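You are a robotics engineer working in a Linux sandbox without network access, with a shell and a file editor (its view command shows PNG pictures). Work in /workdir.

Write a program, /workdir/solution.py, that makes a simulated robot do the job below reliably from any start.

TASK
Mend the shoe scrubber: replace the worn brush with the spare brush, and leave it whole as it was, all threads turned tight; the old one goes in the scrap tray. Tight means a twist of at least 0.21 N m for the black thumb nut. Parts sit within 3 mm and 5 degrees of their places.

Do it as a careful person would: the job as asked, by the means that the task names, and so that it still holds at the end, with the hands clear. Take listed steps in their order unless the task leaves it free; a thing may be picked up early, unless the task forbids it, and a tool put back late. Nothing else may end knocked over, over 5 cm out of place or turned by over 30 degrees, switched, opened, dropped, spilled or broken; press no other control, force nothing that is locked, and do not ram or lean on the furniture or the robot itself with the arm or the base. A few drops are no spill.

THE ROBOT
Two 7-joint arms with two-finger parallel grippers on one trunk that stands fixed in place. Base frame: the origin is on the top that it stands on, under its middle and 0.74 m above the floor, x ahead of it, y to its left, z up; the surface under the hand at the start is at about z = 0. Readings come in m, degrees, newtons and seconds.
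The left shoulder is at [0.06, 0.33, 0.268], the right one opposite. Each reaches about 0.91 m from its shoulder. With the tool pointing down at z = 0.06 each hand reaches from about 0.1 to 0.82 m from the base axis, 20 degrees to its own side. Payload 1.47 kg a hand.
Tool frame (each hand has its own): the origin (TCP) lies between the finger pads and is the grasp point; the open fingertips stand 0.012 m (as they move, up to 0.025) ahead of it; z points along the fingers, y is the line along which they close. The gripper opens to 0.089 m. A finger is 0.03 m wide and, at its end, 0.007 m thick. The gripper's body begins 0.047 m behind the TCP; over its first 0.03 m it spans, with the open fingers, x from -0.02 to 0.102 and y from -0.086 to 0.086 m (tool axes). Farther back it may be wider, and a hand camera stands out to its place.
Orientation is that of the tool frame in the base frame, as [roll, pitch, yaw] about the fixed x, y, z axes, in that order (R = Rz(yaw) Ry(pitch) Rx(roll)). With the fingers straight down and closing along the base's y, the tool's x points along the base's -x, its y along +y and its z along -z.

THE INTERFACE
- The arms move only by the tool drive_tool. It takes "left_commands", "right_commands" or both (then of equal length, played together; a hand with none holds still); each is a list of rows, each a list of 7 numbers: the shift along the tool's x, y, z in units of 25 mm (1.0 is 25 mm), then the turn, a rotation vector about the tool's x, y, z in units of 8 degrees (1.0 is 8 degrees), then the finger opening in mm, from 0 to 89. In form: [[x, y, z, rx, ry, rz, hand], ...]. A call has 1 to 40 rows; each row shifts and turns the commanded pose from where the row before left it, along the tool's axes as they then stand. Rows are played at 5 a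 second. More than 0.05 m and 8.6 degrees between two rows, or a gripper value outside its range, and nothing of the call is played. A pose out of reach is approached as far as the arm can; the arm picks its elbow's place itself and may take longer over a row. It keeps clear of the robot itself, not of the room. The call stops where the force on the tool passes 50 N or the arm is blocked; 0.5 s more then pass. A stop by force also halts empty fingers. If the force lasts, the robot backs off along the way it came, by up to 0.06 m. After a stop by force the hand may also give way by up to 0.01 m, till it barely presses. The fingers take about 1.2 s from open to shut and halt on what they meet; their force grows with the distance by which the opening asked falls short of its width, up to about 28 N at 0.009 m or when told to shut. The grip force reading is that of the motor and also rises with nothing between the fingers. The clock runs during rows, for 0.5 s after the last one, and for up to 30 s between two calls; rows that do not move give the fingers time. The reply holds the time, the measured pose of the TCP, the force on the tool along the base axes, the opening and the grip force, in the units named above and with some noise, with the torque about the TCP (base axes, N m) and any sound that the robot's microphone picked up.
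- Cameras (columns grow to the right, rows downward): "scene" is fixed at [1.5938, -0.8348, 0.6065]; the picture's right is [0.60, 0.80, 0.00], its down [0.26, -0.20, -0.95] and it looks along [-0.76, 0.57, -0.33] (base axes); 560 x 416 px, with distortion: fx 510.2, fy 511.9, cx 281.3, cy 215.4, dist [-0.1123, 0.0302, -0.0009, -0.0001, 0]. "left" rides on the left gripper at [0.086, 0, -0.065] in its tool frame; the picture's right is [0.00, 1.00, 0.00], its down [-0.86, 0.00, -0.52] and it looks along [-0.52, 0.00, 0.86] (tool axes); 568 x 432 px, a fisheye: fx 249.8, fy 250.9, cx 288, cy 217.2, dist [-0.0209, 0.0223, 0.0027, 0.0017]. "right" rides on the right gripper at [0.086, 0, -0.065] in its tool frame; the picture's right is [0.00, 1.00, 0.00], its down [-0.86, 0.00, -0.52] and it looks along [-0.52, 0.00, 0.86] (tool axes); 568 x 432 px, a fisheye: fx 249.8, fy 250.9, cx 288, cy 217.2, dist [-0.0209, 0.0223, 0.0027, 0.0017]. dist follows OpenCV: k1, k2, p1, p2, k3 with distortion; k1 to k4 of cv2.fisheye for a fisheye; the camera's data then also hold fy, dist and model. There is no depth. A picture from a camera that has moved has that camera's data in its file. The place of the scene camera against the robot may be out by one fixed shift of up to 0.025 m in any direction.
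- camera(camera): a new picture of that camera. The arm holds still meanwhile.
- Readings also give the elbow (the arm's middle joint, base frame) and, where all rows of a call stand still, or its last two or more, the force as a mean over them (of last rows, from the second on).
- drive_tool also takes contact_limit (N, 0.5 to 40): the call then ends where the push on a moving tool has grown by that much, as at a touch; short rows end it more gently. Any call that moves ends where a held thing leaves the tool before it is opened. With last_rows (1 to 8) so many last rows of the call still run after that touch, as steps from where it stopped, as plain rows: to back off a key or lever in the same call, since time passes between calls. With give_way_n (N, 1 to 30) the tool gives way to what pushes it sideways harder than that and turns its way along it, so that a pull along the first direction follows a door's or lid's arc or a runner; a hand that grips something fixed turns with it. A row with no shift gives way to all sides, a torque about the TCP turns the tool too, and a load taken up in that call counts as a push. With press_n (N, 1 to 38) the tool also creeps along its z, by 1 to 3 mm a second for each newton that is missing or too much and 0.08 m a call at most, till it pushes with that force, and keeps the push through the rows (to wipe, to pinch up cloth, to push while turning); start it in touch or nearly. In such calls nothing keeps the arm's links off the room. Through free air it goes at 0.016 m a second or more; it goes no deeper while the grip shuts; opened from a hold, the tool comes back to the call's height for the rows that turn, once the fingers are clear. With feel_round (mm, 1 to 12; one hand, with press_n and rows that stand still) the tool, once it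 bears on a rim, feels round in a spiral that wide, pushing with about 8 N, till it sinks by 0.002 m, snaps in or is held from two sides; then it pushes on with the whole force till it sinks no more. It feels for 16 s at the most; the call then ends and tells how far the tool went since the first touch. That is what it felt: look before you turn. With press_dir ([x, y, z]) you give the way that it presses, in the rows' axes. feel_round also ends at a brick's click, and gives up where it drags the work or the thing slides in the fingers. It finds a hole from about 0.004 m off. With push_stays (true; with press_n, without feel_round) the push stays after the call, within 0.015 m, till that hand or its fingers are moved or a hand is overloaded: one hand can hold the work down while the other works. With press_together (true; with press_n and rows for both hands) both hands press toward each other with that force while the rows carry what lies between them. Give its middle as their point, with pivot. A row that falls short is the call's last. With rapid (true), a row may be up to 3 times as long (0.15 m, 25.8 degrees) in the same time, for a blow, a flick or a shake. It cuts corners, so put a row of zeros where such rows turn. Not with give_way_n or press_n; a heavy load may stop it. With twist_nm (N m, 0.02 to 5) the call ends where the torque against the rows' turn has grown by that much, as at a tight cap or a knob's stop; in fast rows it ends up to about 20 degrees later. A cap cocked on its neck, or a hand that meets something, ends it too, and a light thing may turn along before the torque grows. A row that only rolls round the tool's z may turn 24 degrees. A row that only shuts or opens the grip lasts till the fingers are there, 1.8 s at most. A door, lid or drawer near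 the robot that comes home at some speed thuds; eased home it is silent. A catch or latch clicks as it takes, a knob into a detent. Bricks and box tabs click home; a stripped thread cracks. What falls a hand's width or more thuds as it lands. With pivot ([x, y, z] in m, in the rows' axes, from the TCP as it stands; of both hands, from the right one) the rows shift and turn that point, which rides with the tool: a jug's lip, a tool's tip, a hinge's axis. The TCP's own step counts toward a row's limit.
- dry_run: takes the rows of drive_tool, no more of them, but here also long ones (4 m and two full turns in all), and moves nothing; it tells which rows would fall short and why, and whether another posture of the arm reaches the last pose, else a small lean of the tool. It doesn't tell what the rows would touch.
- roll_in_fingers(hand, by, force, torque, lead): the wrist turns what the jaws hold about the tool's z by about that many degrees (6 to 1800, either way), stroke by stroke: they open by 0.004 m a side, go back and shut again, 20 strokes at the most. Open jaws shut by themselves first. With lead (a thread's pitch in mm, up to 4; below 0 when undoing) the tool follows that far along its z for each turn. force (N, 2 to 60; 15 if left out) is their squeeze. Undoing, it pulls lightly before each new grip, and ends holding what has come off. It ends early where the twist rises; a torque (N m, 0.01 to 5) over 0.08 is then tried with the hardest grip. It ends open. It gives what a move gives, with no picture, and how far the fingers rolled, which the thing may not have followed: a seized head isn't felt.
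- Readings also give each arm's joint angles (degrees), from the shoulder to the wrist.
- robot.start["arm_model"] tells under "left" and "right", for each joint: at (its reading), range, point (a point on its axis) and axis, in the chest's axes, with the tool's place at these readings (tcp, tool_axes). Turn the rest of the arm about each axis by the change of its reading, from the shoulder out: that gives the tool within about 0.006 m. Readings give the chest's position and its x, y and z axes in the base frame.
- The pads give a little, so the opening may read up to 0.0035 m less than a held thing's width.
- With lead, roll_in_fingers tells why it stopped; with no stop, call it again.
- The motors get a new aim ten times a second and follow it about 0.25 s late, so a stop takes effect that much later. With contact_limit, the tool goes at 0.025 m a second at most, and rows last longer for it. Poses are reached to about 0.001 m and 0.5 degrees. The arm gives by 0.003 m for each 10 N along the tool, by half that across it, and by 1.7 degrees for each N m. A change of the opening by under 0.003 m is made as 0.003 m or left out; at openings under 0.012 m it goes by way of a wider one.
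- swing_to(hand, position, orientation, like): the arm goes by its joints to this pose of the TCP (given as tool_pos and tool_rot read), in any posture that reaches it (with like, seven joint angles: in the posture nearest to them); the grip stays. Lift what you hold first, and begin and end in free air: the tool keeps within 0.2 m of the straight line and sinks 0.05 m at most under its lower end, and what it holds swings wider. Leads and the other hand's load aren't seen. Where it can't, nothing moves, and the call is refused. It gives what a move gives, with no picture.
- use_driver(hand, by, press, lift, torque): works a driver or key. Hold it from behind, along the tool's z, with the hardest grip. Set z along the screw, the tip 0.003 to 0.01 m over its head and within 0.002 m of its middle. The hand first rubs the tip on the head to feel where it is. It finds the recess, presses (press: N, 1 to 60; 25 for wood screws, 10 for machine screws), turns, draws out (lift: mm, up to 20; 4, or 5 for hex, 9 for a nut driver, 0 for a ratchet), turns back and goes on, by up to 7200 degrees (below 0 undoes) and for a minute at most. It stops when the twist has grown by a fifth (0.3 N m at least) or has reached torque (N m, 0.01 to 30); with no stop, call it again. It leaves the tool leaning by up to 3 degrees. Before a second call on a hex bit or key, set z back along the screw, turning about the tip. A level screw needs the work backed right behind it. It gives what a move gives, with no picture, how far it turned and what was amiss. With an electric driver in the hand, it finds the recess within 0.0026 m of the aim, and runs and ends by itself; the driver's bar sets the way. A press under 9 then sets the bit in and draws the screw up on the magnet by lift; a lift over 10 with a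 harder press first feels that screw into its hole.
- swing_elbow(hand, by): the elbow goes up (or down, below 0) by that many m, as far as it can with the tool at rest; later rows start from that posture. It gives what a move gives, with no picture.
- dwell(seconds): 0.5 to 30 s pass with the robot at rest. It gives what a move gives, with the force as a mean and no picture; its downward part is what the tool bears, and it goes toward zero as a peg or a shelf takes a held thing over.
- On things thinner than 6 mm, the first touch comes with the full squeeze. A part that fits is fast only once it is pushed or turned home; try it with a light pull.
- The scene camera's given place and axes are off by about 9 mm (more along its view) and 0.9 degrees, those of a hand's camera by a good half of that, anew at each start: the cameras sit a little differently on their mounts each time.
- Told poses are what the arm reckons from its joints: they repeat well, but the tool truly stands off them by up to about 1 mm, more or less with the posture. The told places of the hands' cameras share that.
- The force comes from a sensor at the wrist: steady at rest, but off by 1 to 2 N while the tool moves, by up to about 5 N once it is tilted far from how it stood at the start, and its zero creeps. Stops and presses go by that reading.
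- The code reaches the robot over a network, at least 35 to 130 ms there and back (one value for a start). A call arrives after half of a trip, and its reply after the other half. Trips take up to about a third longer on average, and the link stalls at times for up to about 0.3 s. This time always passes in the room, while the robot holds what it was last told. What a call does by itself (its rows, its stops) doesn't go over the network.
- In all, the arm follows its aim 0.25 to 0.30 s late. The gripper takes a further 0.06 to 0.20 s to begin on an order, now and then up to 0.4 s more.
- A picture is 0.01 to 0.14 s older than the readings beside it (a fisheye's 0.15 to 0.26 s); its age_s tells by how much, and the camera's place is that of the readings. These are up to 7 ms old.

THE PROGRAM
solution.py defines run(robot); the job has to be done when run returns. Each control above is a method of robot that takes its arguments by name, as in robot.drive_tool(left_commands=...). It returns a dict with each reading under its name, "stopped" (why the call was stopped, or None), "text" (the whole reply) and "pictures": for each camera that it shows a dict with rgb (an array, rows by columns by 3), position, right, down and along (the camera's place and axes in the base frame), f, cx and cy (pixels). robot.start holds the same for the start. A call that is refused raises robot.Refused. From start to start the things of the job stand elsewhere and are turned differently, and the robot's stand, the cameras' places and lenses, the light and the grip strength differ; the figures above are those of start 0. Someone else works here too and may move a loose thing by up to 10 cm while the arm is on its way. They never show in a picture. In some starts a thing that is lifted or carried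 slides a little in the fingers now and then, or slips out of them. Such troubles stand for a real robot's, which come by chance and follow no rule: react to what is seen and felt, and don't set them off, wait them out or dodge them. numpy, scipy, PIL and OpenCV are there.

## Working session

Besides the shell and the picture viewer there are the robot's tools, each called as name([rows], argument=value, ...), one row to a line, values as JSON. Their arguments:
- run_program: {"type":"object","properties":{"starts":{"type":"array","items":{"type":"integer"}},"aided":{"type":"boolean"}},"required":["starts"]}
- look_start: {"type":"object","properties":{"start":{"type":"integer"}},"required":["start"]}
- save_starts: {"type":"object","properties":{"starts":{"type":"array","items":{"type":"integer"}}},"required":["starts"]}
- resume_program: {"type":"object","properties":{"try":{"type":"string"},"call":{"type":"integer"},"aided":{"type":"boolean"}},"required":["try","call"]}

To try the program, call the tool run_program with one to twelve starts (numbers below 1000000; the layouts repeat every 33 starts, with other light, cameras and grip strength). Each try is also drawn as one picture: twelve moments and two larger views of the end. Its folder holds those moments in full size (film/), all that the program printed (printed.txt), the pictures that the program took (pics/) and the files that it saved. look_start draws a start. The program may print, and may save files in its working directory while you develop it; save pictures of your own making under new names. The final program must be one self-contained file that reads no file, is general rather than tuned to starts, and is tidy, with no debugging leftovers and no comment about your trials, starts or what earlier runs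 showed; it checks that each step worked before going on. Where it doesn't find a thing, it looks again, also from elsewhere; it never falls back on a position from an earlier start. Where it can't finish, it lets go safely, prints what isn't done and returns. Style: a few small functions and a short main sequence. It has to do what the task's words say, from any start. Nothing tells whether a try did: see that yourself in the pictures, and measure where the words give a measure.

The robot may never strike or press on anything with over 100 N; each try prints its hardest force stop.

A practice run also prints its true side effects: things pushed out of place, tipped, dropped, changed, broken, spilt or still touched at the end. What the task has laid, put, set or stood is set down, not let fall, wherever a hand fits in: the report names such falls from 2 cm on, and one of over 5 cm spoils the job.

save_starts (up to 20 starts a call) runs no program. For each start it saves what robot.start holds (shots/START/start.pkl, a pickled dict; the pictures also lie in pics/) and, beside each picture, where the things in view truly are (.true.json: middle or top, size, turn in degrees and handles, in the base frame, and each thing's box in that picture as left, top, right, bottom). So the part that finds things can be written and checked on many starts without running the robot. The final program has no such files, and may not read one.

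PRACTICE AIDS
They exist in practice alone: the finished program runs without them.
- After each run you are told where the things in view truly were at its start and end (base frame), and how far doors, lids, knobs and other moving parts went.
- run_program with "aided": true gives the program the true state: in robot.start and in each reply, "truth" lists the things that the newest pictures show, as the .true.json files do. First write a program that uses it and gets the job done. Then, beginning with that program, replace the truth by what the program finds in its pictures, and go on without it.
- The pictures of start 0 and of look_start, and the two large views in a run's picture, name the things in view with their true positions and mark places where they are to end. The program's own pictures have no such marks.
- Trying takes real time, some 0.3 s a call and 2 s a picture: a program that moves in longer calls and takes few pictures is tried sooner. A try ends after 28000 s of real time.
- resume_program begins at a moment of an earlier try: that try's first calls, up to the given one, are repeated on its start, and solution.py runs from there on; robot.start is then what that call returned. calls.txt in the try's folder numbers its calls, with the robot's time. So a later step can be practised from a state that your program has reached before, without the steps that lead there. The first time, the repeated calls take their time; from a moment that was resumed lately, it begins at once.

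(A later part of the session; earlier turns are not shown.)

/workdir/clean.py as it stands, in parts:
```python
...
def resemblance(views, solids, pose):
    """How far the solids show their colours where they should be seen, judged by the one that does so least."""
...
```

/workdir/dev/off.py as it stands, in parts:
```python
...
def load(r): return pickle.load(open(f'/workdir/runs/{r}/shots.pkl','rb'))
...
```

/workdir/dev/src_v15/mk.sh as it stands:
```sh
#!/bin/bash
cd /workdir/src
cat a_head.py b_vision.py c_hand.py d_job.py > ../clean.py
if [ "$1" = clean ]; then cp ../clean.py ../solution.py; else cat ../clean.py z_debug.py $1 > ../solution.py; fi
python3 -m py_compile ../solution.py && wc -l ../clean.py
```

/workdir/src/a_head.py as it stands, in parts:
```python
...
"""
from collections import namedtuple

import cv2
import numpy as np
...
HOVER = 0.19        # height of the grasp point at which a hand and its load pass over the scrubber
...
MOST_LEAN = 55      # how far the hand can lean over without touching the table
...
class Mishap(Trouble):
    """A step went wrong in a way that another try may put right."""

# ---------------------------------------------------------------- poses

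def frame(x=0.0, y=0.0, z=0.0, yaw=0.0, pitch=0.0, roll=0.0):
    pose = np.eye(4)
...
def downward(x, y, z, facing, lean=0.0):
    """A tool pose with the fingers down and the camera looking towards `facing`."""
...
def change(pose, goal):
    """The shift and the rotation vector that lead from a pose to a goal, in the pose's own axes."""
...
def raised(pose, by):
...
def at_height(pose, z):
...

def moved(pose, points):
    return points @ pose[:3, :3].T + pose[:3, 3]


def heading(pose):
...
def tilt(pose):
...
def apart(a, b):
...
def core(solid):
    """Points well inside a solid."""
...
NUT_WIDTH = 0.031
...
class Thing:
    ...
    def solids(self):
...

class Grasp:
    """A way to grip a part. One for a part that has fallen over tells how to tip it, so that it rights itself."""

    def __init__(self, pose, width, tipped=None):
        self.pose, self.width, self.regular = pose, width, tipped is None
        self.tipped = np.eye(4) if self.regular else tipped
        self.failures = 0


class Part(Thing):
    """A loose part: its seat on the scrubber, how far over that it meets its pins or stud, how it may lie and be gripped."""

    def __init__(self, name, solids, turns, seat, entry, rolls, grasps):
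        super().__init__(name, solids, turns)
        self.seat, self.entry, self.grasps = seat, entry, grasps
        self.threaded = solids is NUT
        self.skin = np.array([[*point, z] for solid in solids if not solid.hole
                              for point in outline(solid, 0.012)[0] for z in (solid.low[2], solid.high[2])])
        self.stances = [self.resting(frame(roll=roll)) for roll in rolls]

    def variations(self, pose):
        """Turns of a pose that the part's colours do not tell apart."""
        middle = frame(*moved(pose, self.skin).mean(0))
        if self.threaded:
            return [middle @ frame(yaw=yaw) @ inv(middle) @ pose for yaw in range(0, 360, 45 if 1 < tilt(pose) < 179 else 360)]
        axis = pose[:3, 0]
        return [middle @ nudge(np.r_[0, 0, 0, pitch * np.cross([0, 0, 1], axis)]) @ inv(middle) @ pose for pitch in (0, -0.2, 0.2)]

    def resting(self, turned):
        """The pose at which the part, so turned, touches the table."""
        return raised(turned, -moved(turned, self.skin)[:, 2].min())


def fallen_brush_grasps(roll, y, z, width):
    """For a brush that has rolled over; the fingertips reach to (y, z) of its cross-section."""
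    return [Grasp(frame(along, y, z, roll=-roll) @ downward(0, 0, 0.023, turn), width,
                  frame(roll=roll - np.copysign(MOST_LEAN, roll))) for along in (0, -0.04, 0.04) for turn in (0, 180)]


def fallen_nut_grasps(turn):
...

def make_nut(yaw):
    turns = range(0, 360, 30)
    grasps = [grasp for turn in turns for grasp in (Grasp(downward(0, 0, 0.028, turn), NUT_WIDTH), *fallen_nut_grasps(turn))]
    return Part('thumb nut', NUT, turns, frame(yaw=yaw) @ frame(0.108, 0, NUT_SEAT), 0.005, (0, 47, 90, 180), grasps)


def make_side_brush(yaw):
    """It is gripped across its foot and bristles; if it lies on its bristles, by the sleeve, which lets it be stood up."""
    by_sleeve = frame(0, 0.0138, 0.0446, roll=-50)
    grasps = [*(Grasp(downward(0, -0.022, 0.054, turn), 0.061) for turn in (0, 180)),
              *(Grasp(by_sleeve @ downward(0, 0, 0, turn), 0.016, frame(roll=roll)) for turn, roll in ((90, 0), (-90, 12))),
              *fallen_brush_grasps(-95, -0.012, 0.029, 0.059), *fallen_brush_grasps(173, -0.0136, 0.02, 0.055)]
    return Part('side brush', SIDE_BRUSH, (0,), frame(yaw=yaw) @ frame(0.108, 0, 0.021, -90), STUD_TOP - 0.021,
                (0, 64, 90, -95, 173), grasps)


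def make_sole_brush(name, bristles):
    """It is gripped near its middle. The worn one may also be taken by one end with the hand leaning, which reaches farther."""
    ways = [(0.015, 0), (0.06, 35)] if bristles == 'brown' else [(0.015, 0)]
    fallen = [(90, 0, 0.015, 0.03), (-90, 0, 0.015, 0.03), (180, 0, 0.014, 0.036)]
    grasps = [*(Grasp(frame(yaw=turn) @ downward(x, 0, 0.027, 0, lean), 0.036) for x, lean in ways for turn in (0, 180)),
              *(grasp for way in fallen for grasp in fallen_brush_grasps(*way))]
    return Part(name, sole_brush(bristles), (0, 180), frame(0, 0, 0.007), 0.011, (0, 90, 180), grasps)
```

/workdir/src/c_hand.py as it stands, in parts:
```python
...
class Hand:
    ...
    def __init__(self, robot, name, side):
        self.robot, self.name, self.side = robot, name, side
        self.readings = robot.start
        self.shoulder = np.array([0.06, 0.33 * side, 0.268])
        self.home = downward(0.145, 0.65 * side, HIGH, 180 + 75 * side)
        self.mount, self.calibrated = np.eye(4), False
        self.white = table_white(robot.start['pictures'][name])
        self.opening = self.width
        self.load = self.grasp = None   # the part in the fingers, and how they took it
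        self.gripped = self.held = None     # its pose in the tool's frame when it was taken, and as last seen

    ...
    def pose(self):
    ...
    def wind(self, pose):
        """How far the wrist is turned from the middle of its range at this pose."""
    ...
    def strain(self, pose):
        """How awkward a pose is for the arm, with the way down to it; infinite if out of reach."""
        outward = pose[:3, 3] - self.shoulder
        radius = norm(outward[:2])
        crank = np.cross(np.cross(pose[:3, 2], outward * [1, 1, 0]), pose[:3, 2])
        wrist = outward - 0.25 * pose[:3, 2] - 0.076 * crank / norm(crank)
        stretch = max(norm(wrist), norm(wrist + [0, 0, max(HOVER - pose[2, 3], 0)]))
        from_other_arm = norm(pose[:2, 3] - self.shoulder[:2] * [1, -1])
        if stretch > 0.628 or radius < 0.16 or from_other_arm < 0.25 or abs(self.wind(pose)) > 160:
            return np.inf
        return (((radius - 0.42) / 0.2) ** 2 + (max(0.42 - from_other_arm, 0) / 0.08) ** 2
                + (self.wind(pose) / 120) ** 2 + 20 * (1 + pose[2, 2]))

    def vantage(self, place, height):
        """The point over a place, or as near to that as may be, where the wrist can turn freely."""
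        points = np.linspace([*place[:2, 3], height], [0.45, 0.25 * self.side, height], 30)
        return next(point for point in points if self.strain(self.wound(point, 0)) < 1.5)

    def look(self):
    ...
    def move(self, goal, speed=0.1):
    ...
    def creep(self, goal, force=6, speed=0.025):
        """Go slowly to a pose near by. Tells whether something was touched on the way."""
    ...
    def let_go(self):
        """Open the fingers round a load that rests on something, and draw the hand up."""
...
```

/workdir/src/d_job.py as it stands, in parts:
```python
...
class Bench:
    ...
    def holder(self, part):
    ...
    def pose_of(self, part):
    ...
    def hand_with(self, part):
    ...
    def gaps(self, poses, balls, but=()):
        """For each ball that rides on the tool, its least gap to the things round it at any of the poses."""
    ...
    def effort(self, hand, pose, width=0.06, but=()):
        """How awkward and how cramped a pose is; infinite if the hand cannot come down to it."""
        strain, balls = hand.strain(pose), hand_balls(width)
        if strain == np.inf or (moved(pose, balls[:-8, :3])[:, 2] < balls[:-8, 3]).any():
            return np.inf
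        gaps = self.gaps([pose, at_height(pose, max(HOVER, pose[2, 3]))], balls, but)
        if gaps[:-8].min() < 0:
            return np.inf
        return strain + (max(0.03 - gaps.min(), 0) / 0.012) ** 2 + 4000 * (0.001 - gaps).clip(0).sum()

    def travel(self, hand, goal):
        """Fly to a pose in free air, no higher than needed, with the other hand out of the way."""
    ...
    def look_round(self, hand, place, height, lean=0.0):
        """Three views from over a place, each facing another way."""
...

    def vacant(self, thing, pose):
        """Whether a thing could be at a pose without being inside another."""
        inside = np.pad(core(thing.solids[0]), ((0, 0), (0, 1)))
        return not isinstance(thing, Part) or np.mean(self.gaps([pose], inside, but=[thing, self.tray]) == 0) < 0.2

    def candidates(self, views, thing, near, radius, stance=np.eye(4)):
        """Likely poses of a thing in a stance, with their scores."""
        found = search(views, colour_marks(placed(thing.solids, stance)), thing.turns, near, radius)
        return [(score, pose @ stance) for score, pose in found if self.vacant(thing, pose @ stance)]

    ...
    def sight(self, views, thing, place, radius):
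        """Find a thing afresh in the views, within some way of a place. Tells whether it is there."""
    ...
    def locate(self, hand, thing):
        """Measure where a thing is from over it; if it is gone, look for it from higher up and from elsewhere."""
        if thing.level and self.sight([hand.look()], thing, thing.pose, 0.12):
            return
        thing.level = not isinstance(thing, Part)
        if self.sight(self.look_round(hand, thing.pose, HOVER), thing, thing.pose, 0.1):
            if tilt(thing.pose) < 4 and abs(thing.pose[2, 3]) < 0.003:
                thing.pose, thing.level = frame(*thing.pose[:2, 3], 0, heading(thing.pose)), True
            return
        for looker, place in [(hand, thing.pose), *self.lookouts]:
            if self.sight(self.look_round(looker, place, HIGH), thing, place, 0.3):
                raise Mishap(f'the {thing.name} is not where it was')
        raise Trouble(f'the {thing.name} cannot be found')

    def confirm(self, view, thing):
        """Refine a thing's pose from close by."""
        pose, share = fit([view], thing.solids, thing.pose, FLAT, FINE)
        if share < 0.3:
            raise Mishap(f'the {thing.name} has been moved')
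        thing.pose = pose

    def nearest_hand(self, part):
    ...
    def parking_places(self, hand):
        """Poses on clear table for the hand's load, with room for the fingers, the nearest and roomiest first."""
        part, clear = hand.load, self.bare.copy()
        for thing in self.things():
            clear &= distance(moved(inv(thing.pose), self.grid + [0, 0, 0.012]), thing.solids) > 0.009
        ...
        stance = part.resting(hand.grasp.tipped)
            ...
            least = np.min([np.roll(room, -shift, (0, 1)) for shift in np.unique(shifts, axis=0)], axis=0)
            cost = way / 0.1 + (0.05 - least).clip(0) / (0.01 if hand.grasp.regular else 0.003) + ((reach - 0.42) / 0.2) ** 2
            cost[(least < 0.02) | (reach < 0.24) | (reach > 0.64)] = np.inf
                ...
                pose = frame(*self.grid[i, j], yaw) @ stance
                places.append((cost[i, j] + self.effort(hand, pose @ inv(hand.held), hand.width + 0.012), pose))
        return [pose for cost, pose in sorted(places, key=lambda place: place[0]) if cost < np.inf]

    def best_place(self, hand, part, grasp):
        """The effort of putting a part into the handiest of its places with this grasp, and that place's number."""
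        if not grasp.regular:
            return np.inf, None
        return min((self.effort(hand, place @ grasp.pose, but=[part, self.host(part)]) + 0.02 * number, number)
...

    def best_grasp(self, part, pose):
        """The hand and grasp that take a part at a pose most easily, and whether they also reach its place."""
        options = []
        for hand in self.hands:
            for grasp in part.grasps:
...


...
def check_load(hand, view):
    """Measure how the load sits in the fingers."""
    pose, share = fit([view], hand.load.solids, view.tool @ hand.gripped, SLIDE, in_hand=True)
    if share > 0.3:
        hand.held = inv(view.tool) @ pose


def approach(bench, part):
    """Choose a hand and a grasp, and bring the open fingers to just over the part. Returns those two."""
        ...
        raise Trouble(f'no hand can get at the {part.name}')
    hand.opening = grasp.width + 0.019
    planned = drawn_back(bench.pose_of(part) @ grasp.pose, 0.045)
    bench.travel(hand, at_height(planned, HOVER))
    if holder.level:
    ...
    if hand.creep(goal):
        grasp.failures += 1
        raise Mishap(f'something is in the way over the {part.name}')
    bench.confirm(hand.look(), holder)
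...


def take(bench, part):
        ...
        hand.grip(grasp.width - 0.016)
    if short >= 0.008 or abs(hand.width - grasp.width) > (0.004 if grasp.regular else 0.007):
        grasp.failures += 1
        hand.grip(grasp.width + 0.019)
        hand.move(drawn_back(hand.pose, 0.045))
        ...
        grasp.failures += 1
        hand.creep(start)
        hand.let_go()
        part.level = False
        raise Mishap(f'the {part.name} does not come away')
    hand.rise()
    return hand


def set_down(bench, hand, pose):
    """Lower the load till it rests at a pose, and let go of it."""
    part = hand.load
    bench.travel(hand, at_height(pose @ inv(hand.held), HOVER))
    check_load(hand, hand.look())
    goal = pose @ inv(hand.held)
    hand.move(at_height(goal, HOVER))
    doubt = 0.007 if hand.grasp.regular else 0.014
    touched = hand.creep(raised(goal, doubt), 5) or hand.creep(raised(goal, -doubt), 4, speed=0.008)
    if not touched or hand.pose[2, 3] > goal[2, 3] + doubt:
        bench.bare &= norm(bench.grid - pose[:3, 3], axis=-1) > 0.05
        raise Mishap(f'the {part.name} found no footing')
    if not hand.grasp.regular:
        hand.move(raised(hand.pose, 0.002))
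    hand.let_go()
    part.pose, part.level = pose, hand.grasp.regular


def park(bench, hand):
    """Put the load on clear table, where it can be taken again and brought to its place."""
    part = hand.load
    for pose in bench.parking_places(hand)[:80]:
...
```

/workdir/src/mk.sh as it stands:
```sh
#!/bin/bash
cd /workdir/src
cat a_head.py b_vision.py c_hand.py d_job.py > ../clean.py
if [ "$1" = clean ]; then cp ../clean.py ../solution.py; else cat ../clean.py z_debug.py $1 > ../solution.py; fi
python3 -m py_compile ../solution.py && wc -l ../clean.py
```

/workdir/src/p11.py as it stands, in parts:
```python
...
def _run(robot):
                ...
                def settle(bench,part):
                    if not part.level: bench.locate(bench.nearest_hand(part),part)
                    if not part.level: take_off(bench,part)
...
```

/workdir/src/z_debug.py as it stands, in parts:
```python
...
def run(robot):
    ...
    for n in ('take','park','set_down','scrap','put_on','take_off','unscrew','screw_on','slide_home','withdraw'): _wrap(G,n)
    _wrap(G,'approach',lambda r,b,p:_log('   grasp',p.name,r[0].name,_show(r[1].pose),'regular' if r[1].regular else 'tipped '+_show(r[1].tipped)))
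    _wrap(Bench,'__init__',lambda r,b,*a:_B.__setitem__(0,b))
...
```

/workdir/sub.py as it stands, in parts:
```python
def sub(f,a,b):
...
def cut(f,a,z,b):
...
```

```bash
cd /workdir; cp -r src dev/src_v17; cd src; PYTHONPATH=.. python3 - <<'EOF'
from sub import *
cut('a_head.py','class Grasp:','class Part(','''# A way to grip a part. A makeshift one only serves to set it down, tipped so that it rights itself, and take it anew.
Grasp = namedtuple('Grasp', 'pose width makeshift tipped', defaults=(False, np.eye(4)))


''')
cut('a_head.py','def fallen_brush_grasps','def make_nut','''def makeshift_brush_grasps(roll, y, z, width, offsets):
    """For a brush that lies rolled over by an angle; the fingertips reach to (y, z) of its cross-section."""
    tipped = frame(roll=roll - np.clip(roll, -MOST_LEAN, MOST_LEAN))
    return [Grasp(frame(along, y, z, roll=-roll) @ downward(0, 0, 0.023, turn), width, True, tipped)
            for along in offsets for turn in (0, 180)]


def makeshift_nut_grasps(turn):
    return [Grasp(downward(0, 0, 0.013, turn, lean) @ frame(x=shift, z=-0.02), NUT_WIDTH, True,
                  frame(pitch=min(MOST_LEAN - lean, 0)) @ frame(yaw=-turn))
            for lean in range(30, 181, 30) for shift in ((-0.008,) if lean > 120 else (0, -0.01, 0.01))]


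''')
sub('a_head.py','*fallen_nut_grasps(turn)','*makeshift_nut_grasps(turn)')
cut('a_head.py','    by_sleeve = ','    return Part(\'side brush\'','''    by_sleeve = frame(0, 0.0128, 0.0495, roll=-40)
    ways = [(0, -0.022, 0.031, 0.061, [0]), (0, -0.035, 0.031, 0.034, [-0.035, 0.035]),
            (-95, -0.012, 0.029, 0.059, [0, -0.035, 0.035]), (173, -0.0136, 0.02, 0.055, [0, -0.035, 0.035])]
    grasps = [*(Grasp(downward(0, -0.022, 0.054, turn), 0.061) for turn in (0, 180)),
              *(Grasp(by_sleeve @ downward(0, 0, 0, turn), 0.017, True, frame(roll=-6)) for turn in (90, -90)),
              *(grasp for way in ways for grasp in makeshift_brush_grasps(*way))]
''')
cut('a_head.py','    ways = [(0.015, 0), (0.06, 35)]','    return Part(name, sole','''    holds = [(0.015, 0), (0.06, 35)] if bristles == 'brown' else [(0.015, 0)]
    ways = [(0, 0, 0.004, 0.036), (90, 0, 0.015, 0.03), (-90, 0, 0.015, 0.03), (180, 0, 0.012, 0.036), (-180, 0, 0.012, 0.036)]
    grasps = [*(Grasp(frame(yaw=turn) @ downward(x, 0, 0.027, 0, lean), 0.036) for x, lean in holds for turn in (0, 180)),
              *(grasp for way in ways for grasp in makeshift_brush_grasps(*way, [0, -0.05, 0.05]))]
''')
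# arm model
cut('c_hand.py','        outward = pose[:3, 3] - self.shoulder','    def vantage(','''        line = np.array([pose[:3, 3], pose[:3, 3] - 0.25 * pose[:3, 2]])     # the grasp point and the hand's root
        tip, root = line - self.shoulder
        crank = np.cross(np.cross(pose[:3, 2], tip * [1, 1, 0]), pose[:3, 2])
        wrist = root - 0.076 * crank / norm(crank)
        stretch = max(norm(wrist), norm(wrist + [0, 0, max(HOVER - pose[2, 3], 0)]))
        from_other_arm = norm(line[:, :2] - self.shoulder[:2] * [1, -1], axis=1).min()
        cramped = min(norm(tip[:2]), norm(root[:2])) < 0.16 or norm(wrist) < 0.125 or from_other_arm < 0.25
        if stretch > 0.628 or cramped or line[:, 0].min() < 0.08 or abs(self.wind(pose)) > 160:
            return np.inf
        setbacks = sum(norm(change(pose, other) / np.repeat([0.03, 0.7], 3)) < 1 for other in self.setbacks)
        return (((norm(tip[:2]) - 0.42) / 0.2) ** 2 + (max(0.42 - from_other_arm, 0) / 0.08) ** 2
                + (self.wind(pose) / 120) ** 2 + 20 * (1 + pose[2, 2]) + 15 * setbacks)

''')
sub('c_hand.py',"        self.load = self.grasp = None ","        self.setbacks = []      # poses at which it has tried in vain to take or to leave something\n        self.load = self.grasp = None ")
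sub('d_job.py',"(moved(pose, balls[:-8, :3])[:, 2] < balls[:-8, 3]).any()","(moved(pose, balls[:, :3])[:, 2] < balls[:, 3] - 0.001).any()")
cut('d_job.py','    def vacant(','    def candidates(','''    def vacant(self, thing, pose):
        """Whether a thing could be at a pose: on the table, and neither inside another thing nor its very twin."""
        if not isinstance(thing, Part):
            return True
        inside = self.gaps([pose], np.pad(core(thing.solids[0]), ((0, 0), (0, 1))), but=[thing, self.tray]) == 0
        twins = [self.pose_of(nut) for nut in self.nuts if thing.threaded and nut is not thing]
        return pose[0, 3] > 0.03 and inside.mean() < 0.2 and all(norm((twin - pose)[:3, 3]) > 0.028 for twin in twins)

''')
cut('d_job.py','        if self.sight(self.look_round(hand, thing.pose, HOVER)','        for looker, place in','''        last = thing.pose
        if self.sight(self.look_round(hand, last, HOVER), thing, last, 0.2):
            if apart(last, thing.pose) > 0.1:
                raise Mishap(f'the {thing.name} is not where it was')
            if tilt(thing.pose) < 4 and abs(thing.pose[2, 3]) < 0.003:
                thing.pose, thing.level = frame(*thing.pose[:2, 3], 0, heading(thing.pose)), True
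            return
''')
sub('d_job.py','''        if share < 0.3:
            raise Mishap(f'the {thing.name} has been moved')
        thing.pose = pose
''','''        if share > 0.3:
            thing.pose = pose
        elif thing.level or resemblance([view], thing.solids[:1], thing.pose) < 0.5:
            raise Mishap(f'the {thing.name} has been moved')
''')
sub('d_job.py','(0.01 if hand.grasp.regular else 0.003)','(0.003 if hand.grasp.makeshift else 0.01)')
sub('d_job.py','self.effort(hand, pose @ inv(hand.held), hand.width + 0.012), pose))','self.effort(hand, release(pose @ inv(hand.held)), hand.width + 0.012), pose))')
sub('d_job.py','''        if not grasp.regular:
            return np.inf, None''','''        if grasp.makeshift:
            return np.inf, None''')
cut('d_job.py','        options = []\n','\n\n# ------','''        seated, options = part in self.scrubber.parts, []
        for hand, grasp in product(self.hands, part.grasps):
            allowed = not seated if grasp.makeshift else hand.calibrated and tilt(pose) < 20
            if allowed and tilt(pose @ grasp.pose) > (179 if seated else 128):
                taking = self.effort(hand, pose @ grasp.pose, grasp.width + 0.019, but=[self.holder(part)])
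                if taking < np.inf:
                    leaving = self.best_place(hand, part, grasp)[0]
                    detour = 40 + 0.1 * (180 - tilt(grasp.pose)) + 0.3 * tilt(grasp.tipped) + 100 * abs(grasp.pose[0, 3])
                    options.append((taking + min(leaving, detour), hand, grasp, leaving < np.inf))
        return min(options, key=lambda option: option[0])[1:] if options else (None, None, False)
''')
sub('a_head.py','from collections import namedtuple\n','from collections import namedtuple\nfrom itertools import product\n')
sub('a_head.py','def moved(pose','''def release(tool):
    """A tool pose raised by as much as the lower finger sinks when the jaws open."""
    return raised(tool, 0.007 * abs(tool[2, 1]))


def moved(pose''')
sub('d_job.py','''    hand.opening = grasp.width + 0.019
''','''    hand.opening = grasp.width + 0.019
    hand.setbacks.append(bench.pose_of(part) @ grasp.pose)
''')
sub('d_job.py','''        grasp.failures += 1
        raise Mishap(f'something''','''        raise Mishap(f'something''')
sub('d_job.py','''(0.004 if grasp.regular else 0.007):
        grasp.failures += 1
''','''(0.007 if grasp.makeshift else 0.004):
''')
sub('d_job.py','''        grasp.failures += 1
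        hand.creep(start)''','''        hand.creep(start)''')
sub('d_job.py','''does not come away')
''','''does not come away')
    hand.setbacks.pop()
''')
cut('d_job.py','def set_down(','def park(','''def set_down(bench, hand, pose):
    """Lower the load till it rests at a pose, and let go of it."""
    part, makeshift = hand.load, hand.grasp.makeshift
    hand.setbacks.append(pose @ inv(hand.held))
    bench.travel(hand, at_height(pose @ inv(hand.held), HOVER))
    check_load(hand, hand.look())
    goal = pose @ inv(hand.held)
    hand.move(at_height(goal, HOVER))
    doubt = 0.02 if makeshift else 0.007
    touched = hand.creep(raised(goal, doubt), 5) or hand.creep(raised(goal, -doubt), 4, speed=0.008)
    if not touched or hand.pose[2, 3] > goal[2, 3] + doubt:
        bench.bare &= norm(bench.grid - pose[:3, 3], axis=-1) > 0.05
        raise Mishap(f'the {part.name} found no footing')
    hand.setbacks.pop()
    if makeshift:
        hand.move(release(hand.pose))
    hand.let_go()
    part.pose, part.level = pose, not makeshift


''')
sub('z_debug.py',"'regular' if r[1].regular else","'regular' if not r[1].makeshift else")
sub('p11.py',"                    if not part.level: bench.locate(bench.nearest_hand(part),part)","                    if not part.level and not bench.hand_with(part): bench.locate(bench.nearest_hand(part),part)")
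EOF
grep -n "regular\|failures" *.py | grep -v "^p10\|^z_"; ./mk.sh p11.py; cd ../dev; sed -i 's/\.regular/.makeshift==False/' t6.py; timeout 550 python3 t6.py "range(33)" | cut -c1-150 | tail -33
```

```text
1266 ../clean.py
0 2s r1.5>0(0.46,-0.03) r0.0>0(0.43,-0.29) r1.6>0(0.32,-0.10) r0.4>0(0.23,-0.13) r0.4>0(0.44,0.07) r2.5>0.4
1 2s l0.0>0(0.30,-0.07) l0.6>0(0.48,0.51) l0.2>0(0.27,0.47) l0.5>0(0.57,0.55) l0.5>1.1 l0.6>0.5
2 2s l0.4>0(0.20,0.02) l0.1>0(0.47,0.43) l0.4>0(0.24,0.55) l0.2>0(0.55,0.51) l0.7>0.8 l0.0>0.7
3 2s l0.0>0(0.29,-0.08) l0.9>0(0.41,0.32) l0.3>0(0.27,0.52) l0.9>0(0.50,0.50) l0.5>1.2 l0.1>0.5
4 2s r0.3>0(0.46,-0.15) l0.7>0(0.46,0.44) r0.5>0(0.58,-0.23) l0.8>0(0.32,0.59) r0.8>0.8 l0.8>0.3
5 2s r0.2>0(0.39,-0.15) l0.7>0(0.37,0.14) r0.2>0(0.46,0.01) l1.1>0(0.54,0.38) r0.5>0.5 l0.2>0.3
6 2s l0.2>0(0.26,-0.02) l1.4>0(0.40,0.34) l0.5>0(0.20,0.53) l1.3>0(0.60,0.58) l1.1>0.8 l0.1>1.1
7 2s l0.1>0(0.34,0.00) l0.8>0(0.43,0.48) l0.3>0(0.21,-0.05) l0.8>0(0.57,0.58) l0.7>0.9 l0.2>0.7
8 2s r1.0>0(0.42,0.01) r0.0>0(0.40,-0.29) r1.2>0(0.31,-0.15) r0.3>0(0.64,-0.32) r0.2>0(0.35,-0.03) r1.8>0.2
9 2s r0.4>0(0.30,-0.21) l0.1>0(0.39,0.17) r0.8>0(0.62,-0.25) l0.1>0(0.52,0.44) r0.4>0.6 l0.7>0.4
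10 2s r0.3>0(0.40,-0.04) l1.0>0(0.40,0.05) r0.9>0(0.23,-0.16) l1.0>0(0.52,0.35) r2.0>0.7 l0.6>0.6
11 2s r0.1>0(0.44,-0.23) l1.0>0(0.45,0.35) r0.2>0(0.60,-0.28) l1.1>0(0.49,0.49) r1.2>1.2 l1.1>0.3
12 2s r0.5>0(0.38,0.00) l1.4>0(0.37,0.18) l0.8>0(0.50,0.49) l1.4>0(0.23,0.50) l0.7>1.6 l0.4>0.7
13 2s r0.5>0(0.36,-0.11) l0.4>0(0.37,0.18) r0.9>0(0.41,0.02) l0.3>0(0.35,0.56) r0.6>0.8 l0.1>0.4
14 2s r0.3>0(0.32,-0.15) l0.9>0(0.36,0.14) r0.3>0(0.43,0.01) l1.2>0(0.34,0.52) r0.9>0.5 l0.1>0.3
15 2s l0.2>0(0.25,-0.09) l0.8>0(0.30,0.32) l0.3>0(0.56,0.45) l0.8>0(0.25,0.58) l0.6>1.7 l0.5>0.6
16 2s r0.7>0(0.39,-0.02) l0.9>0(0.37,0.28) l0.7>0(0.54,0.45) l0.8>0(0.20,0.57) l0.7>1.5 l1.0>0.7
17 2s r0.5>0(0.37,-0.11) l0.2>0(0.42,0.13) r0.8>0(0.42,0.02) l0.2>0(0.51,0.37) r0.5>0.9 l0.4>0.5
18 2s r0.2>0(0.42,0.00) l0.8>0(0.43,0.19) l0.5>0(0.46,0.44) l0.8>0(0.28,0.54) l0.5>1.3 l0.2>0.5
19 2s r0.7>0(0.36,-0.04) l1.2>0(0.38,0.06) l1.0>0(0.31,-0.16) l1.2>0(0.34,0.51) r2.8>0.6 l0.6>0.8
20 2s r0.5>0(0.36,-0.06) l0.9>0(0.36,0.11) r0.7>0(0.46,-0.01) l1.0>0(0.55,0.35) r1.2>0.7 l0.3>0.4
21 2s l0.0>0(0.42,-0.05) l0.9>0(0.43,0.25) r0.1>0(0.19,-0.09) l1.0>0(0.31,0.56) r1.2>0.4 l0.1>0.3
22 2s r0.5>0(0.36,-0.09) l0.8>0(0.38,0.07) r0.7>0(0.30,-0.25) l0.8>0(0.33,0.52) r1.0>0.6 l0.4>0.4
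23 2s l0.4>0(0.40,0.03) l1.6>0(0.38,0.20) l0.6>0(0.29,-0.06) l1.5>0(0.25,0.55) l0.8>1.7 l0.3>0.8
24 2s l0.3>0(0.39,0.03) l1.3>0(0.40,0.21) l0.5>0(0.34,-0.07) l1.3>0(0.22,0.54) l0.9>2.3 l0.5>0.9
25 2s r0.5>0(0.39,-0.09) l0.5>0(0.41,0.07) r0.7>0(0.58,-0.28) l0.6>0(0.29,0.25) r0.4>0.8 l0.3>0.4
26 2s r0.3>0(0.39,-0.11) l0.9>0(0.39,0.13) r0.4>0(0.29,-0.21) l1.0>0(0.29,0.49) r1.1>0.3 l0.4>0.3
27 2s r0.2>0(0.32,-0.17) l0.7>0(0.39,0.12) r0.2>0(0.63,-0.28) l1.0>0(0.34,0.53) r0.5>0.5 l0.7>0.2
28 2s l0.1>0(0.43,0.08) l1.3>0(0.43,0.18) l0.4>0(0.32,0.51) l1.3>0(0.56,0.47) l0.8>0.9 l0.3>0.8
29 2s r0.8>0(0.34,-0.08) l1.5>0(0.36,0.13) l1.0>0(0.47,0.41) l1.4>0(0.33,0.57) l0.8>2.1 l2.2>0.8
30 2s r0.2>0(0.43,-0.14) l0.6>0(0.50,0.45) l0.4>0(0.35,0.55) l0.6>0(0.56,0.52) r1.4>1.0 l0.5>0.5
31 2s r0.5>0(0.37,-0.06) l1.3>0(0.38,0.18) l0.8>0(0.40,0.03) l1.3>0(0.31,0.57) r2.9>0.4 l0.6>0.7
32 2s l0.0>0(0.41,-0.02) l1.2>0(0.36,0.27) r0.2>0(0.21,-0.07) l1.5>0(0.27,0.54) l0.4>1.4 l0.3>0.4
```

```bash
cd /workdir/src; ./mk.sh
```

```text
1266 ../clean.py
```

run_program(starts=[105,108,111,41,33,5], aided=true)

```text
start 105: the program ran to its end; ended at 812 s after 401 calls; force stops 0; side effects: none; picture: runs/018_start105/film.png
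truly, at the start (base frame, m): shoe scrubber base middle [0.246, 0.177, 0.048], turned -87.0 degrees; spare brush middle [0.386, 0.547, 0.03], turned -177.0 degrees; yellow sole brush middle [0.172, 0.174, 0.023], turned -87.0 degrees; yellow sole brush middle [0.32, 0.181, 0.023], turned -87.0 degrees; green side brush middle [0.241, 0.266, 0.052], turned 93.0 degrees; green side brush middle [0.25, 0.089, 0.052], turned -87.0 degrees; black thumb nut middle [0.24, 0.285, 0.093], turned -87.0 degrees; black thumb nut middle [0.251, 0.069, 0.094], turned -87.0 degrees; worn brush middle [0.246, 0.177, 0.023], turned -87.0 degrees; scrap top [0.427, -0.148, 0.004], turned -89.0 degrees; shoe scrubber leaflet middle [0.587, 0.228, 0.133], turned -93.0 degrees; scrap tray middle [0.427, -0.148, 0.018], turned -89.0 degrees; brush rest middle [0.388, 0.507, 0.008], turned -96.0 degrees
truly, at the end (base frame, m): shoe scrubber base middle [0.245, 0.177, 0.048], turned -87.0 degrees; spare brush middle [0.246, 0.177, 0.023], turned 93.0 degrees; yellow sole brush middle [0.171, 0.174, 0.023], turned -87.0 degrees; yellow sole brush middle [0.319, 0.181, 0.023], turned -87.0 degrees; green side brush middle [0.242, 0.267, 0.052], turned 93.0 degrees; green side brush middle [0.249, 0.089, 0.052], turned -87.0 degrees; black thumb nut middle [0.24, 0.285, 0.093], turned -35.0 degrees; black thumb nut middle [0.25, 0.07, 0.093], turned -40.0 degrees; worn brush middle [0.409, -0.132, 0.02], turned -89.0 degrees; scrap top [0.427, -0.148, 0.004], turned -89.0 degrees
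The scrubber is mended.

start 108: the program ran to its end; ended at 932 s after 466 calls; force stops 0; side effects: none; picture: runs/018_start108/film.png
truly, at the start (base frame, m): shoe scrubber base middle [0.26, 0.02, 0.048], turned -126.0 degrees; spare brush middle [0.349, 0.384, 0.026], turned 63.0 degrees; yellow sole brush middle [0.2, 0.064, 0.023], turned -126.0 degrees; yellow sole brush middle [0.319, -0.024, 0.023], turned -126.0 degrees; green side brush middle [0.313, 0.092, 0.052], turned 54.0 degrees; green side brush middle [0.207, -0.052, 0.052], turned -126.0 degrees; black thumb nut middle [0.324, 0.107, 0.093], turned -126.0 degrees; black thumb nut middle [0.196, -0.067, 0.093], turned -126.0 degrees; worn brush middle [0.26, 0.02, 0.023], turned -126.0 degrees; scrap top [0.44, -0.291, 0.004], turned -86.0 degrees; shoe scrubber leaflet middle [0.567, 0.072, 0.133], turned -95.0 degrees; brush rest middle [0.395, 0.338, 0.008], turned -91.0 degrees; scrap tray middle [0.44, -0.291, 0.018], turned -86.0 degrees
truly, at the end (base frame, m): shoe scrubber base middle [0.259, 0.02, 0.048], turned -126.0 degrees; spare brush middle [0.259, 0.02, 0.023], turned -126.0 degrees; yellow sole brush middle [0.199, 0.064, 0.023], turned -126.0 degrees; yellow sole brush middle [0.319, -0.024, 0.023], turned -126.0 degrees; green side brush middle [0.312, 0.092, 0.052], turned 54.0 degrees; green side brush middle [0.206, -0.052, 0.052], turned -127.0 degrees; black thumb nut middle [0.323, 0.107, 0.093], turned -55.0 degrees; black thumb nut middle [0.195, -0.067, 0.093], turned -53.0 degrees; worn brush middle [0.439, -0.287, 0.02], turned -87.0 degrees; scrap top [0.44, -0.291, 0.004], turned -86.0 degrees
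Trying again: the spare brush has been moved.
Trying again: the side brush slipped out of the fingers.
The scrubber is mended.

start 111: the program ran to its end; ended at 884 s after 420 calls; force stops 0; side effects: none; picture: runs/018_start111/film.png
truly, at the start (base frame, m): shoe scrubber base middle [0.199, 0.098, 0.048], turned -87.0 degrees; spare brush middle [0.371, 0.507, 0.027], turned 95.0 degrees; yellow sole brush middle [0.125, 0.094, 0.023], turned -87.0 degrees; yellow sole brush middle [0.273, 0.101, 0.023], turned -87.0 degrees; green side brush middle [0.195, 0.186, 0.052], turned 93.0 degrees; green side brush middle [0.203, 0.009, 0.052], turned -87.0 degrees; black thumb nut middle [0.194, 0.205, 0.093], turned -87.0 degrees; black thumb nut middle [0.204, -0.01, 0.093], turned -87.0 degrees; worn brush middle [0.199, 0.098, 0.023], turned -87.0 degrees; scrap top [0.369, -0.199, 0.004], turned -100.0 degrees; shoe scrubber leaflet middle [0.591, 0.151, 0.133], turned -87.0 degrees; brush rest middle [0.393, 0.417, 0.008], turned -83.0 degrees; scrap tray middle [0.369, -0.199, 0.018], turned -100.0 degrees
truly, at the end (base frame, m): shoe scrubber base middle [0.199, 0.098, 0.048], turned -87.0 degrees; spare brush middle [0.199, 0.097, 0.023], turned -88.0 degrees; yellow sole brush middle [0.125, 0.094, 0.023], turned -87.0 degrees; yellow sole brush middle [0.272, 0.101, 0.023], turned -87.0 degrees; green side brush middle [0.195, 0.186, 0.052], turned 92.0 degrees; green side brush middle [0.202, 0.009, 0.052], turned -88.0 degrees; black thumb nut middle [0.193, 0.205, 0.093], turned -29.0 degrees; black thumb nut middle [0.204, -0.01, 0.093], turned -19.0 degrees; worn brush middle [0.388, -0.185, 0.02], turned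 -99.0 degrees; scrap top [0.369, -0.199, 0.004], turned -100.0 degrees
The scrubber is mended.

start 41: the program ran to its end; ended at 865 s after 444 calls; force stops 0; side effects: none; picture: runs/018_start41/film.png
truly, at the start (base frame, m): shoe scrubber base middle [0.539, -0.131, 0.048], turned 40.0 degrees; spare brush middle [0.248, 0.088, 0.025], turned 60.0 degrees; yellow sole brush middle [0.586, -0.188, 0.023], turned 40.0 degrees; yellow sole brush middle [0.491, -0.074, 0.023], turned 40.0 degrees; green side brush middle [0.471, -0.188, 0.052], turned -140.0 degrees; green side brush middle [0.607, -0.074, 0.052], turned 40.0 degrees; black thumb nut middle [0.456, -0.2, 0.093], turned 40.0 degrees; black thumb nut middle [0.621, -0.062, 0.094], turned 40.0 degrees; worn brush middle [0.539, -0.131, 0.023], turned 40.0 degrees; scrap top [0.878, 0.045, 0.004], turned 12.0 degrees; shoe scrubber leaflet middle [0.557, 0.258, 0.133], turned -1.0 degrees; brush rest middle [0.22, 0.055, 0.008], turned -17.0 degrees
truly, at the end (base frame, m): shoe scrubber base middle [0.539, -0.131, 0.048], turned 40.0 degrees; spare brush middle [0.539, -0.131, 0.023], turned -140.0 degrees; yellow sole brush middle [0.586, -0.188, 0.023], turned 40.0 degrees; yellow sole brush middle [0.491, -0.075, 0.023], turned 40.0 degrees; green side brush middle [0.471, -0.189, 0.052], turned -139.0 degrees; green side brush middle [0.606, -0.074, 0.052], turned 40.0 degrees; black thumb nut middle [0.456, -0.201, 0.093], turned 109.0 degrees; black thumb nut middle [0.621, -0.062, 0.093], turned 109.0 degrees; worn brush middle [0.862, 0.028, 0.02], turned 12.0 degrees; scrap top [0.878, 0.045, 0.004], turned 12.0 degrees
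The scrubber is mended.

start 33: the program ran to its end; ended at 931 s after 471 calls; force stops 0; side effects: none; picture: runs/018_start33/film.png
truly, at the start (base frame, m): shoe scrubber base middle [0.596, -0.169, 0.048], turned 37.0 degrees; spare brush middle [0.242, 0.096, 0.027], turned -143.0 degrees; yellow sole brush middle [0.64, -0.228, 0.023], turned 37.0 degrees; yellow sole brush middle [0.551, -0.109, 0.023], turned 37.0 degrees; green side brush middle [0.524, -0.222, 0.052], turned -143.0 degrees; green side brush middle [0.667, -0.116, 0.052], turned 37.0 degrees; black thumb nut middle [0.509, -0.233, 0.093], turned 37.0 degrees; black thumb nut middle [0.682, -0.104, 0.094], turned 37.0 degrees; worn brush middle [0.596, -0.169, 0.023], turned 37.0 degrees; scrap top [0.85, 0.08, 0.004], turned 0.0 degrees; shoe scrubber leaflet middle [0.607, 0.258, 0.133], turned 0.0 degrees
truly, at the end (base frame, m): shoe scrubber base middle [0.595, -0.169, 0.048], turned 37.0 degrees; spare brush middle [0.596, -0.168, 0.023], turned 37.0 degrees; yellow sole brush middle [0.639, -0.228, 0.023], turned 37.0 degrees; yellow sole brush middle [0.551, -0.109, 0.023], turned 37.0 degrees; green side brush middle [0.523, -0.223, 0.052], turned -143.0 degrees; green side brush middle [0.667, -0.117, 0.052], turned 37.0 degrees; black thumb nut middle [0.508, -0.233, 0.093], turned 103.0 degrees; black thumb nut middle [0.682, -0.105, 0.093], turned 107.0 degrees; worn brush middle [0.832, 0.082, 0.02], turned 180.0 degrees; scrap top [0.85, 0.08, 0.004], turned 0.0 degrees
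The scrubber is mended.

start 5: the program ran to its end; ended at 837 s after 419 calls; force stops 0; side effects: none; picture: runs/018_start5/film.png
truly, at the start (base frame, m): shoe scrubber base middle [0.232, 0.01, 0.048], turned -63.0 degrees; spare brush middle [0.403, 0.412, 0.029], turned 36.0 degrees; yellow sole brush middle [0.166, -0.023, 0.023], turned -63.0 degrees; yellow sole brush middle [0.298, 0.044, 0.023], turned -63.0 degrees; green side brush middle [0.192, 0.09, 0.052], turned 117.0 degrees; green side brush middle [0.272, -0.069, 0.052], turned -63.0 degrees; black thumb nut middle [0.183, 0.107, 0.093], turned -63.0 degrees; black thumb nut middle [0.281, -0.086, 0.094], turned -63.0 degrees; worn brush middle [0.232, 0.01, 0.023], turned -63.0 degrees; scrap top [0.442, -0.343, 0.004], turned -83.0 degrees; shoe scrubber leaflet middle [0.623, 0.036, 0.133], turned -93.0 degrees; scrap tray middle [0.442, -0.343, 0.018], turned -83.0 degrees; brush rest middle [0.381, 0.338, 0.008], turned -86.0 degrees
truly, at the end (base frame, m): shoe scrubber base middle [0.232, 0.01, 0.048], turned -63.0 degrees; spare brush middle [0.232, 0.009, 0.023], turned -63.0 degrees; yellow sole brush middle [0.165, -0.024, 0.023], turned -63.0 degrees; yellow sole brush middle [0.298, 0.043, 0.023], turned -63.0 degrees; green side brush middle [0.192, 0.088, 0.052], turned 117.0 degrees; green side brush middle [0.272, -0.07, 0.052], turned -63.0 degrees; black thumb nut middle [0.183, 0.106, 0.093], turned 7.0 degrees; black thumb nut middle [0.28, -0.087, 0.093], turned 4.0 degrees; worn brush middle [0.443, -0.343, 0.02], turned 97.0 degrees; scrap top [0.442, -0.343, 0.004], turned -83.0 degrees
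The scrubber is mended.
```

```bash
cd /workdir; ls runs/018_start108; python3 - <<'EOF'
import pickle
S=pickle.load(open('runs/018_start108/shots.pkl','rb'))
for s in (S[0],S[-1]):
    for t in s['state']['truth']:
        if 'nut' in t['name']: print({k:v for k,v in t.items() if k not in('box',)})
EOF
grep -E "tighten|>> screw_on" runs/018_start108/log.txt | sed -E 's/.*n2 \[([^]]*)\] \[[^,]*,[^,]*, ([^]]*)\] F \[([^]]*)\] Tz ([^ ]*) .*/\2:\4/' | tr '\n' ' '; echo; ./lg 018_start108 ">> screw_on" 200 170 | grep -E "twist<screw" | cut -c1-140 | head -12
```

```text
bare.pkl
calls.txt
film
film.png
log.txt
pics
printed.txt
shots.pkl
sights.pkl
solution.py
{'name': 'black thumb nut', 'centre': [0.324, 0.107, 0.093], 'size': [0.032, 0.032, 0.021], 'yaw': -126.0, 'tilt': 0, 'foot_top_z': [0.083, 0.104]}
{'name': 'black thumb nut', 'centre': [0.196, -0.067, 0.093], 'size': [0.032, 0.032, 0.021], 'yaw': -126.0, 'tilt': 0, 'foot_top_z': [0.083, 0.104]}
{'name': 'black thumb nut', 'centre': [0.323, 0.108, 0.093], 'size': [0.032, 0.032, 0.021], 'yaw': -55.0, 'tilt': 0, 'foot_top_z': [0.083, 0.104]}
{'name': 'black thumb nut', 'centre': [0.195, -0.066, 0.114], 'size': [0.032, 0.032, 0.021], 'yaw': -25.0, 'tilt': 0, 'foot_top_z': [0.103, 0.124]}
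>> screw_on ['left', 'thumb nut']   #381 t770 l spin<twist<tighten n3 [322.8, 107.7, 111.4] [179.6, 0.2, 97.0] F [2.4, 0.0, -0.4] Tz 0.11 w 0.0316 q [-36, -50, 75, 148, 56, 64, 95]    #382 t771 l spin<twist<tighten n3 [322.9, 107.7, 111.3] [179.7, 0.2, 93.2] F [-1.6, 1.4, 1.6] Tz 0.07 w 0.0316 q [-36, -49, 75, 148, 55, 63, 92]    #383 t773 l spin<twist<tighten n3 [323.0, 107.7, 111.2] [179.8, 0.2, 89.0] F [-1.0, 1.2, 1.6] Tz 0.14 w 0.0316 q [-36, -48, 74, 148, 54, 63, 88]    #384 t774 l spin<twist<tighten n3 [322.9, 107.8, 111.1] [179.6, 0.2, 85.3] F [-0.1, 0.7, 0.7] Tz 0.25 w 0.0316 q [-35, -48, 74, 148, 54, 62, 85]    #385 t776 l spin<twist<tighten n3 [322.9, 108.0, 111.0] [179.7, 0.1, 81.1] F [5.1, 0.5, -1.6] Tz 0.07 w 0.0316 q [-35, -47, 74, 148, 53, 61, 81]    #386 t777 l spin<twist<tighten n3 [322.9, 108.0, 111.0] [179.9, 0.0, 77.4] F [0.4, 3.2, -0.3] Tz 0.22 w 0.0313 q [-35, -46, 74, 148, 53, 61, 78]    #387 t778 l spin<twist<tighten n3 [323.2, 107.6, 110.9] [179.8, -0.1, 73.1] F [0.6, 3.7, -0.5] Tz 0.12 w 0.0307 q [-35, -46, 74, 148, 52, 60, 74]    #388 t780 l spin<twist<tighten n3 [323.4, 108.0, 111.0] [179.9, -0.1, 69.0] F [3.9, 1.8, -2.4] Tz 0.04 w 0.0304 q [-34, -45, 74, 148, 51, 60, 70]    #389 t781 l spin<twist<tighten n3 [323.1, 107.3, 111.1] [179.7, -0.2, 65.3] F [-3.3, 3.8, -0.4] Tz 0.24 w 0.0295 q [-34, -44, 74, 148, 50, 59, 67]    #390 t782 l spin<twist<tighten n3 [323.1, 107.3, 111.1] [179.7, -0.1, 61.4] F [-1.1, 2.1, -0.4] Tz 0.36 w 0.0295 q [-33, -43, 73, 148, 50, 58, 64]    #391 t784 l spin<twist<tighten n3 [323.1, 107.4, 111.1] [179.9, -0.2, 57.5] F [-1.8, 1.0, -0.4] Tz 0.46 w 0.0295 q [-33, -42, 73, 148, 49, 58, 61]  >> screw_on ['right', 'thumb nut']   #453 t912 r spin<twist<tighten n3 [194.9, -66.8, 111.0] [179.9, 0.3, -159.8] F [0.2, 0.7, -0.5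] Tz 0.07 w 0.0316 q [32, -28, 33, 160, 21, 45, -153]    #454 t913 r spin<twist<tighten n3 [194.9, -66.8, 111.0] [179.9, 0.3, -163.9] F [0.7, 1.8, 0.1] Tz 0.08 w 0.0316 q [30, -28, 35, 160, 22, 45, -150]    #455 t914 r spin<twist<tighten n3 [194.9, -66.8, 111.0] [180.0, 0.3, -167.7] F [2.3, -1.0, -0.2] Tz 0.18 w 0.0316 q [30, -28, 36, 160, 23, 45, -146]    #456 t916 r spin<twist<tighten n3 [194.9, -66.8, 111.0] [-180.0, 0.3, -171.5] F [0.3, -0.4, 1.0] Tz 0.2 w 0.0316 q [29, -28, 36, 160, 23, 46, -143]    #457 t917 r spin<twist<tighten n3 [194.8, -66.8, 111.0] [-180.0, 0.3, -175.3] F [0.2, -0.1, -0.2] Tz 0.32 w 0.0316 q [28, -29, 37, 160, 24, 46, -139]    #458 t918 r spin<twist<tighten n3 [194.8, -66.8, 110.9] [-180.0, 0.3, -179.2] F [-0.3, -1.0, 0.1] Tz 0.4 w 0.0316 q [28, -29, 38, 160, 24, 46, -136]    #459 t920 r spin<twist<tighten n3 [194.7, -66.8, 110.9] [-180.0, 0.3, 176.7] F [-0.4, -0.2, 0.1] Tz 0.3 w 0.0316 q [27, -29, 38, 160, 24, 46, -132]  
  #345 t680 l spin<twist<screw_on n9 [323.7, 107.1, 118.5] [-179.7, 0.3, 178.7] F [2.8, 1.9, -0.7] Tz 0.02 w 0.0316 
  #349 t691 l spin<twist<screw_on n14 [323.0, 107.1, 117.3] [-179.7, 0.3, 178.7] F [0.4, 0.8, -0.2] Tz -0.04 w 0.0316 
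  #353 t702 l spin<twist<screw_on n15 [322.2, 107.2, 115.9] [-179.8, 0.2, 178.1] F [-2.4, -0.3, 1.8] Tz 0.01 w 0.0301 
  #357 t712 l spin<twist<screw_on n15 [323.2, 107.2, 115.7] [-179.8, 0.4, 178.4] F [0.2, 1.0, -0.1] Tz -0.03 w 0.0307 
  #361 t722 l spin<twist<screw_on n15 [322.4, 107.2, 114.8] [-179.7, 0.1, 178.5] F [-2.8, -0.9, 1.7] Tz 0.01 w 0.0319 
  #365 t734 l spin<twist<screw_on n15 [322.2, 107.1, 113.0] [-179.6, 0.1, 178.7] F [-2.4, 0.0, 2.0] Tz 0.02 w 0.0313 
  #369 t744 l spin<twist<screw_on n15 [322.5, 106.9, 114.1] [-179.9, 0.1, 178.4] F [-0.5, 1.0, 3.9] Tz 0.01 w 0.0295 
  #373 t756 l spin<twist<screw_on n15 [322.4, 107.0, 110.8] [-179.8, 0.2, 177.9] F [-2.5, -0.5, 1.8] Tz -0.01 w 0.0316 
  #377 t765 l spin<twist<screw_on n38 [323.1, 107.4, 111.5] [179.6, -0.1, 64.4] F [0.2, 0.9, -0.3] Tz -0.09 w 0.0316 stopped in row 8 (left 
  #417 t827 r spin<twist<screw_on n9 [194.3, -65.7, 118.2] [-179.6, 0.3, -78.2] F [3.4, 5.7, -2.0] Tz 0.03 w 0.0301 
  #421 t837 r spin<twist<screw_on n15 [195.0, -67.3, 117.4] [-179.8, 0.1, -78.1] F [0.5, 0.5, -0.2] Tz 0.0 w 0.0313 
  #425 t847 r spin<twist<screw_on n15 [194.9, -66.7, 116.1] [-179.9, 0.0, -78.3] F [0.2, -1.0, 3.1] Tz 0.03 w 0.0319 
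```

```bash
cd /workdir; ./ev 018_start108 "put_on ..spare" 14 170; grep -B7 -m1 "left the tool" runs/018_start108/log.txt | sed -E 's/ q \[[^]]*\]//' | cut -c1-150; grep -h -E "slide_home" runs/018_*/log.txt | grep -c "drive\|  #.* slide_home"; grep -h ">> slide_home" runs/018_*/log.txt | wc -l
```

```text
   sight True (353 380 8|-14 -3 62) [([0.349, 0.384, 0.026], 63.0, 16)]
!! approach  has been moved')
   sight True (267 399 -1|2 -0 67) [([0.269, 0.401, 0.016], 67.0, 0)]
   sight True (268 400 0|0 0 67) [([0.269, 0.401, 0.016], 67.0, 0)]
   grasp left (-15 0 27|180 0 -0) regular
   sight True (520 461 0|0 0 75) [([0.538, 0.458, 0.031], 165.0, 0), ([0.619, -0.284, 0.031], 166.0, 0)]
   grasp left (0 -22 54|180 0 -0) regular
!! put_on  slipped out of the fingers')
   sight True (524 459 -2|-0 -0 74) [([0.542, 0.456, 0.031], 164.0, 0), ([0.619, -0.284, 0.031], 166.0, 0)]
   sight True (523 461 0|0 0 74) [([0.542, 0.456, 0.031], 164.0, 0), ([0.619, -0.284, 0.031], 166.0, 0)]
   grasp left (0 -22 54|180 0 -0) regular
   sight True (599 -280 0|0 0 74) [([0.313, 0.092, 0.052], 54.0, 0), ([0.619, -0.284, 0.031], 166.0, 0)]
   grasp right (0 -22 54|180 0 -0) regular
   sight True (390 170 0|0 0 150) [([0.39, 0.171, 0.011], 67.0, 0), ([0.301, -0.21, 0.011], -91.0, 0)]
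   fit confirm 1 (520.2 461.1 0.0|0.0 0.0 75.0) -> (520.1 461.3 0.0|0.0 0.0 75.1) share 0.82
   grasp side brush left (0.0 -22.0 54.0|180.0 0.0 -0.0) regular
  #258 t524 l take<bring<put_on n2 [540.8, 455.6, 98.7] [-179.9, -0.1, 74.9] F [0.3, 0.4, -0.2] Tz 0.0 w 0.08 
  #259 t526 l creep<take<bring n10 [541.5, 455.0, 53.5] [-179.9, -0.1, 74.9] F [0.4, 0.4, -0.1] Tz 0.0 w 0.08 
  #260 t528 l grip<take<bring n1 [541.5, 454.8, 53.6] [179.9, 0.3, 74.9] F [-0.2, 0.6, 0.4] Tz -0.07 w 0.0611 
  #261 t530 l creep<take<bring n5 [542.4, 455.4, 73.9] [179.9, 0.3, 74.9] F [0.4, 0.4, -2.8] Tz 0.0 w 0.0611 
  #262 t531 l rise<take<bring n6 [541.0, 455.1, 189.9] [179.9, 0.3, 74.9] F [0.4, 0.6, -2.6] Tz -0.01 w 0.0611 
  #263 t533 l rise<fly<bring n5 [540.9, 454.4, 270.3] [179.8, 0.3, 74.9] F [0.6, 0.4, -0.3] Tz 0.0 w 0.045 heard: thud | stopped in row 5 (left hand):
2
30
```

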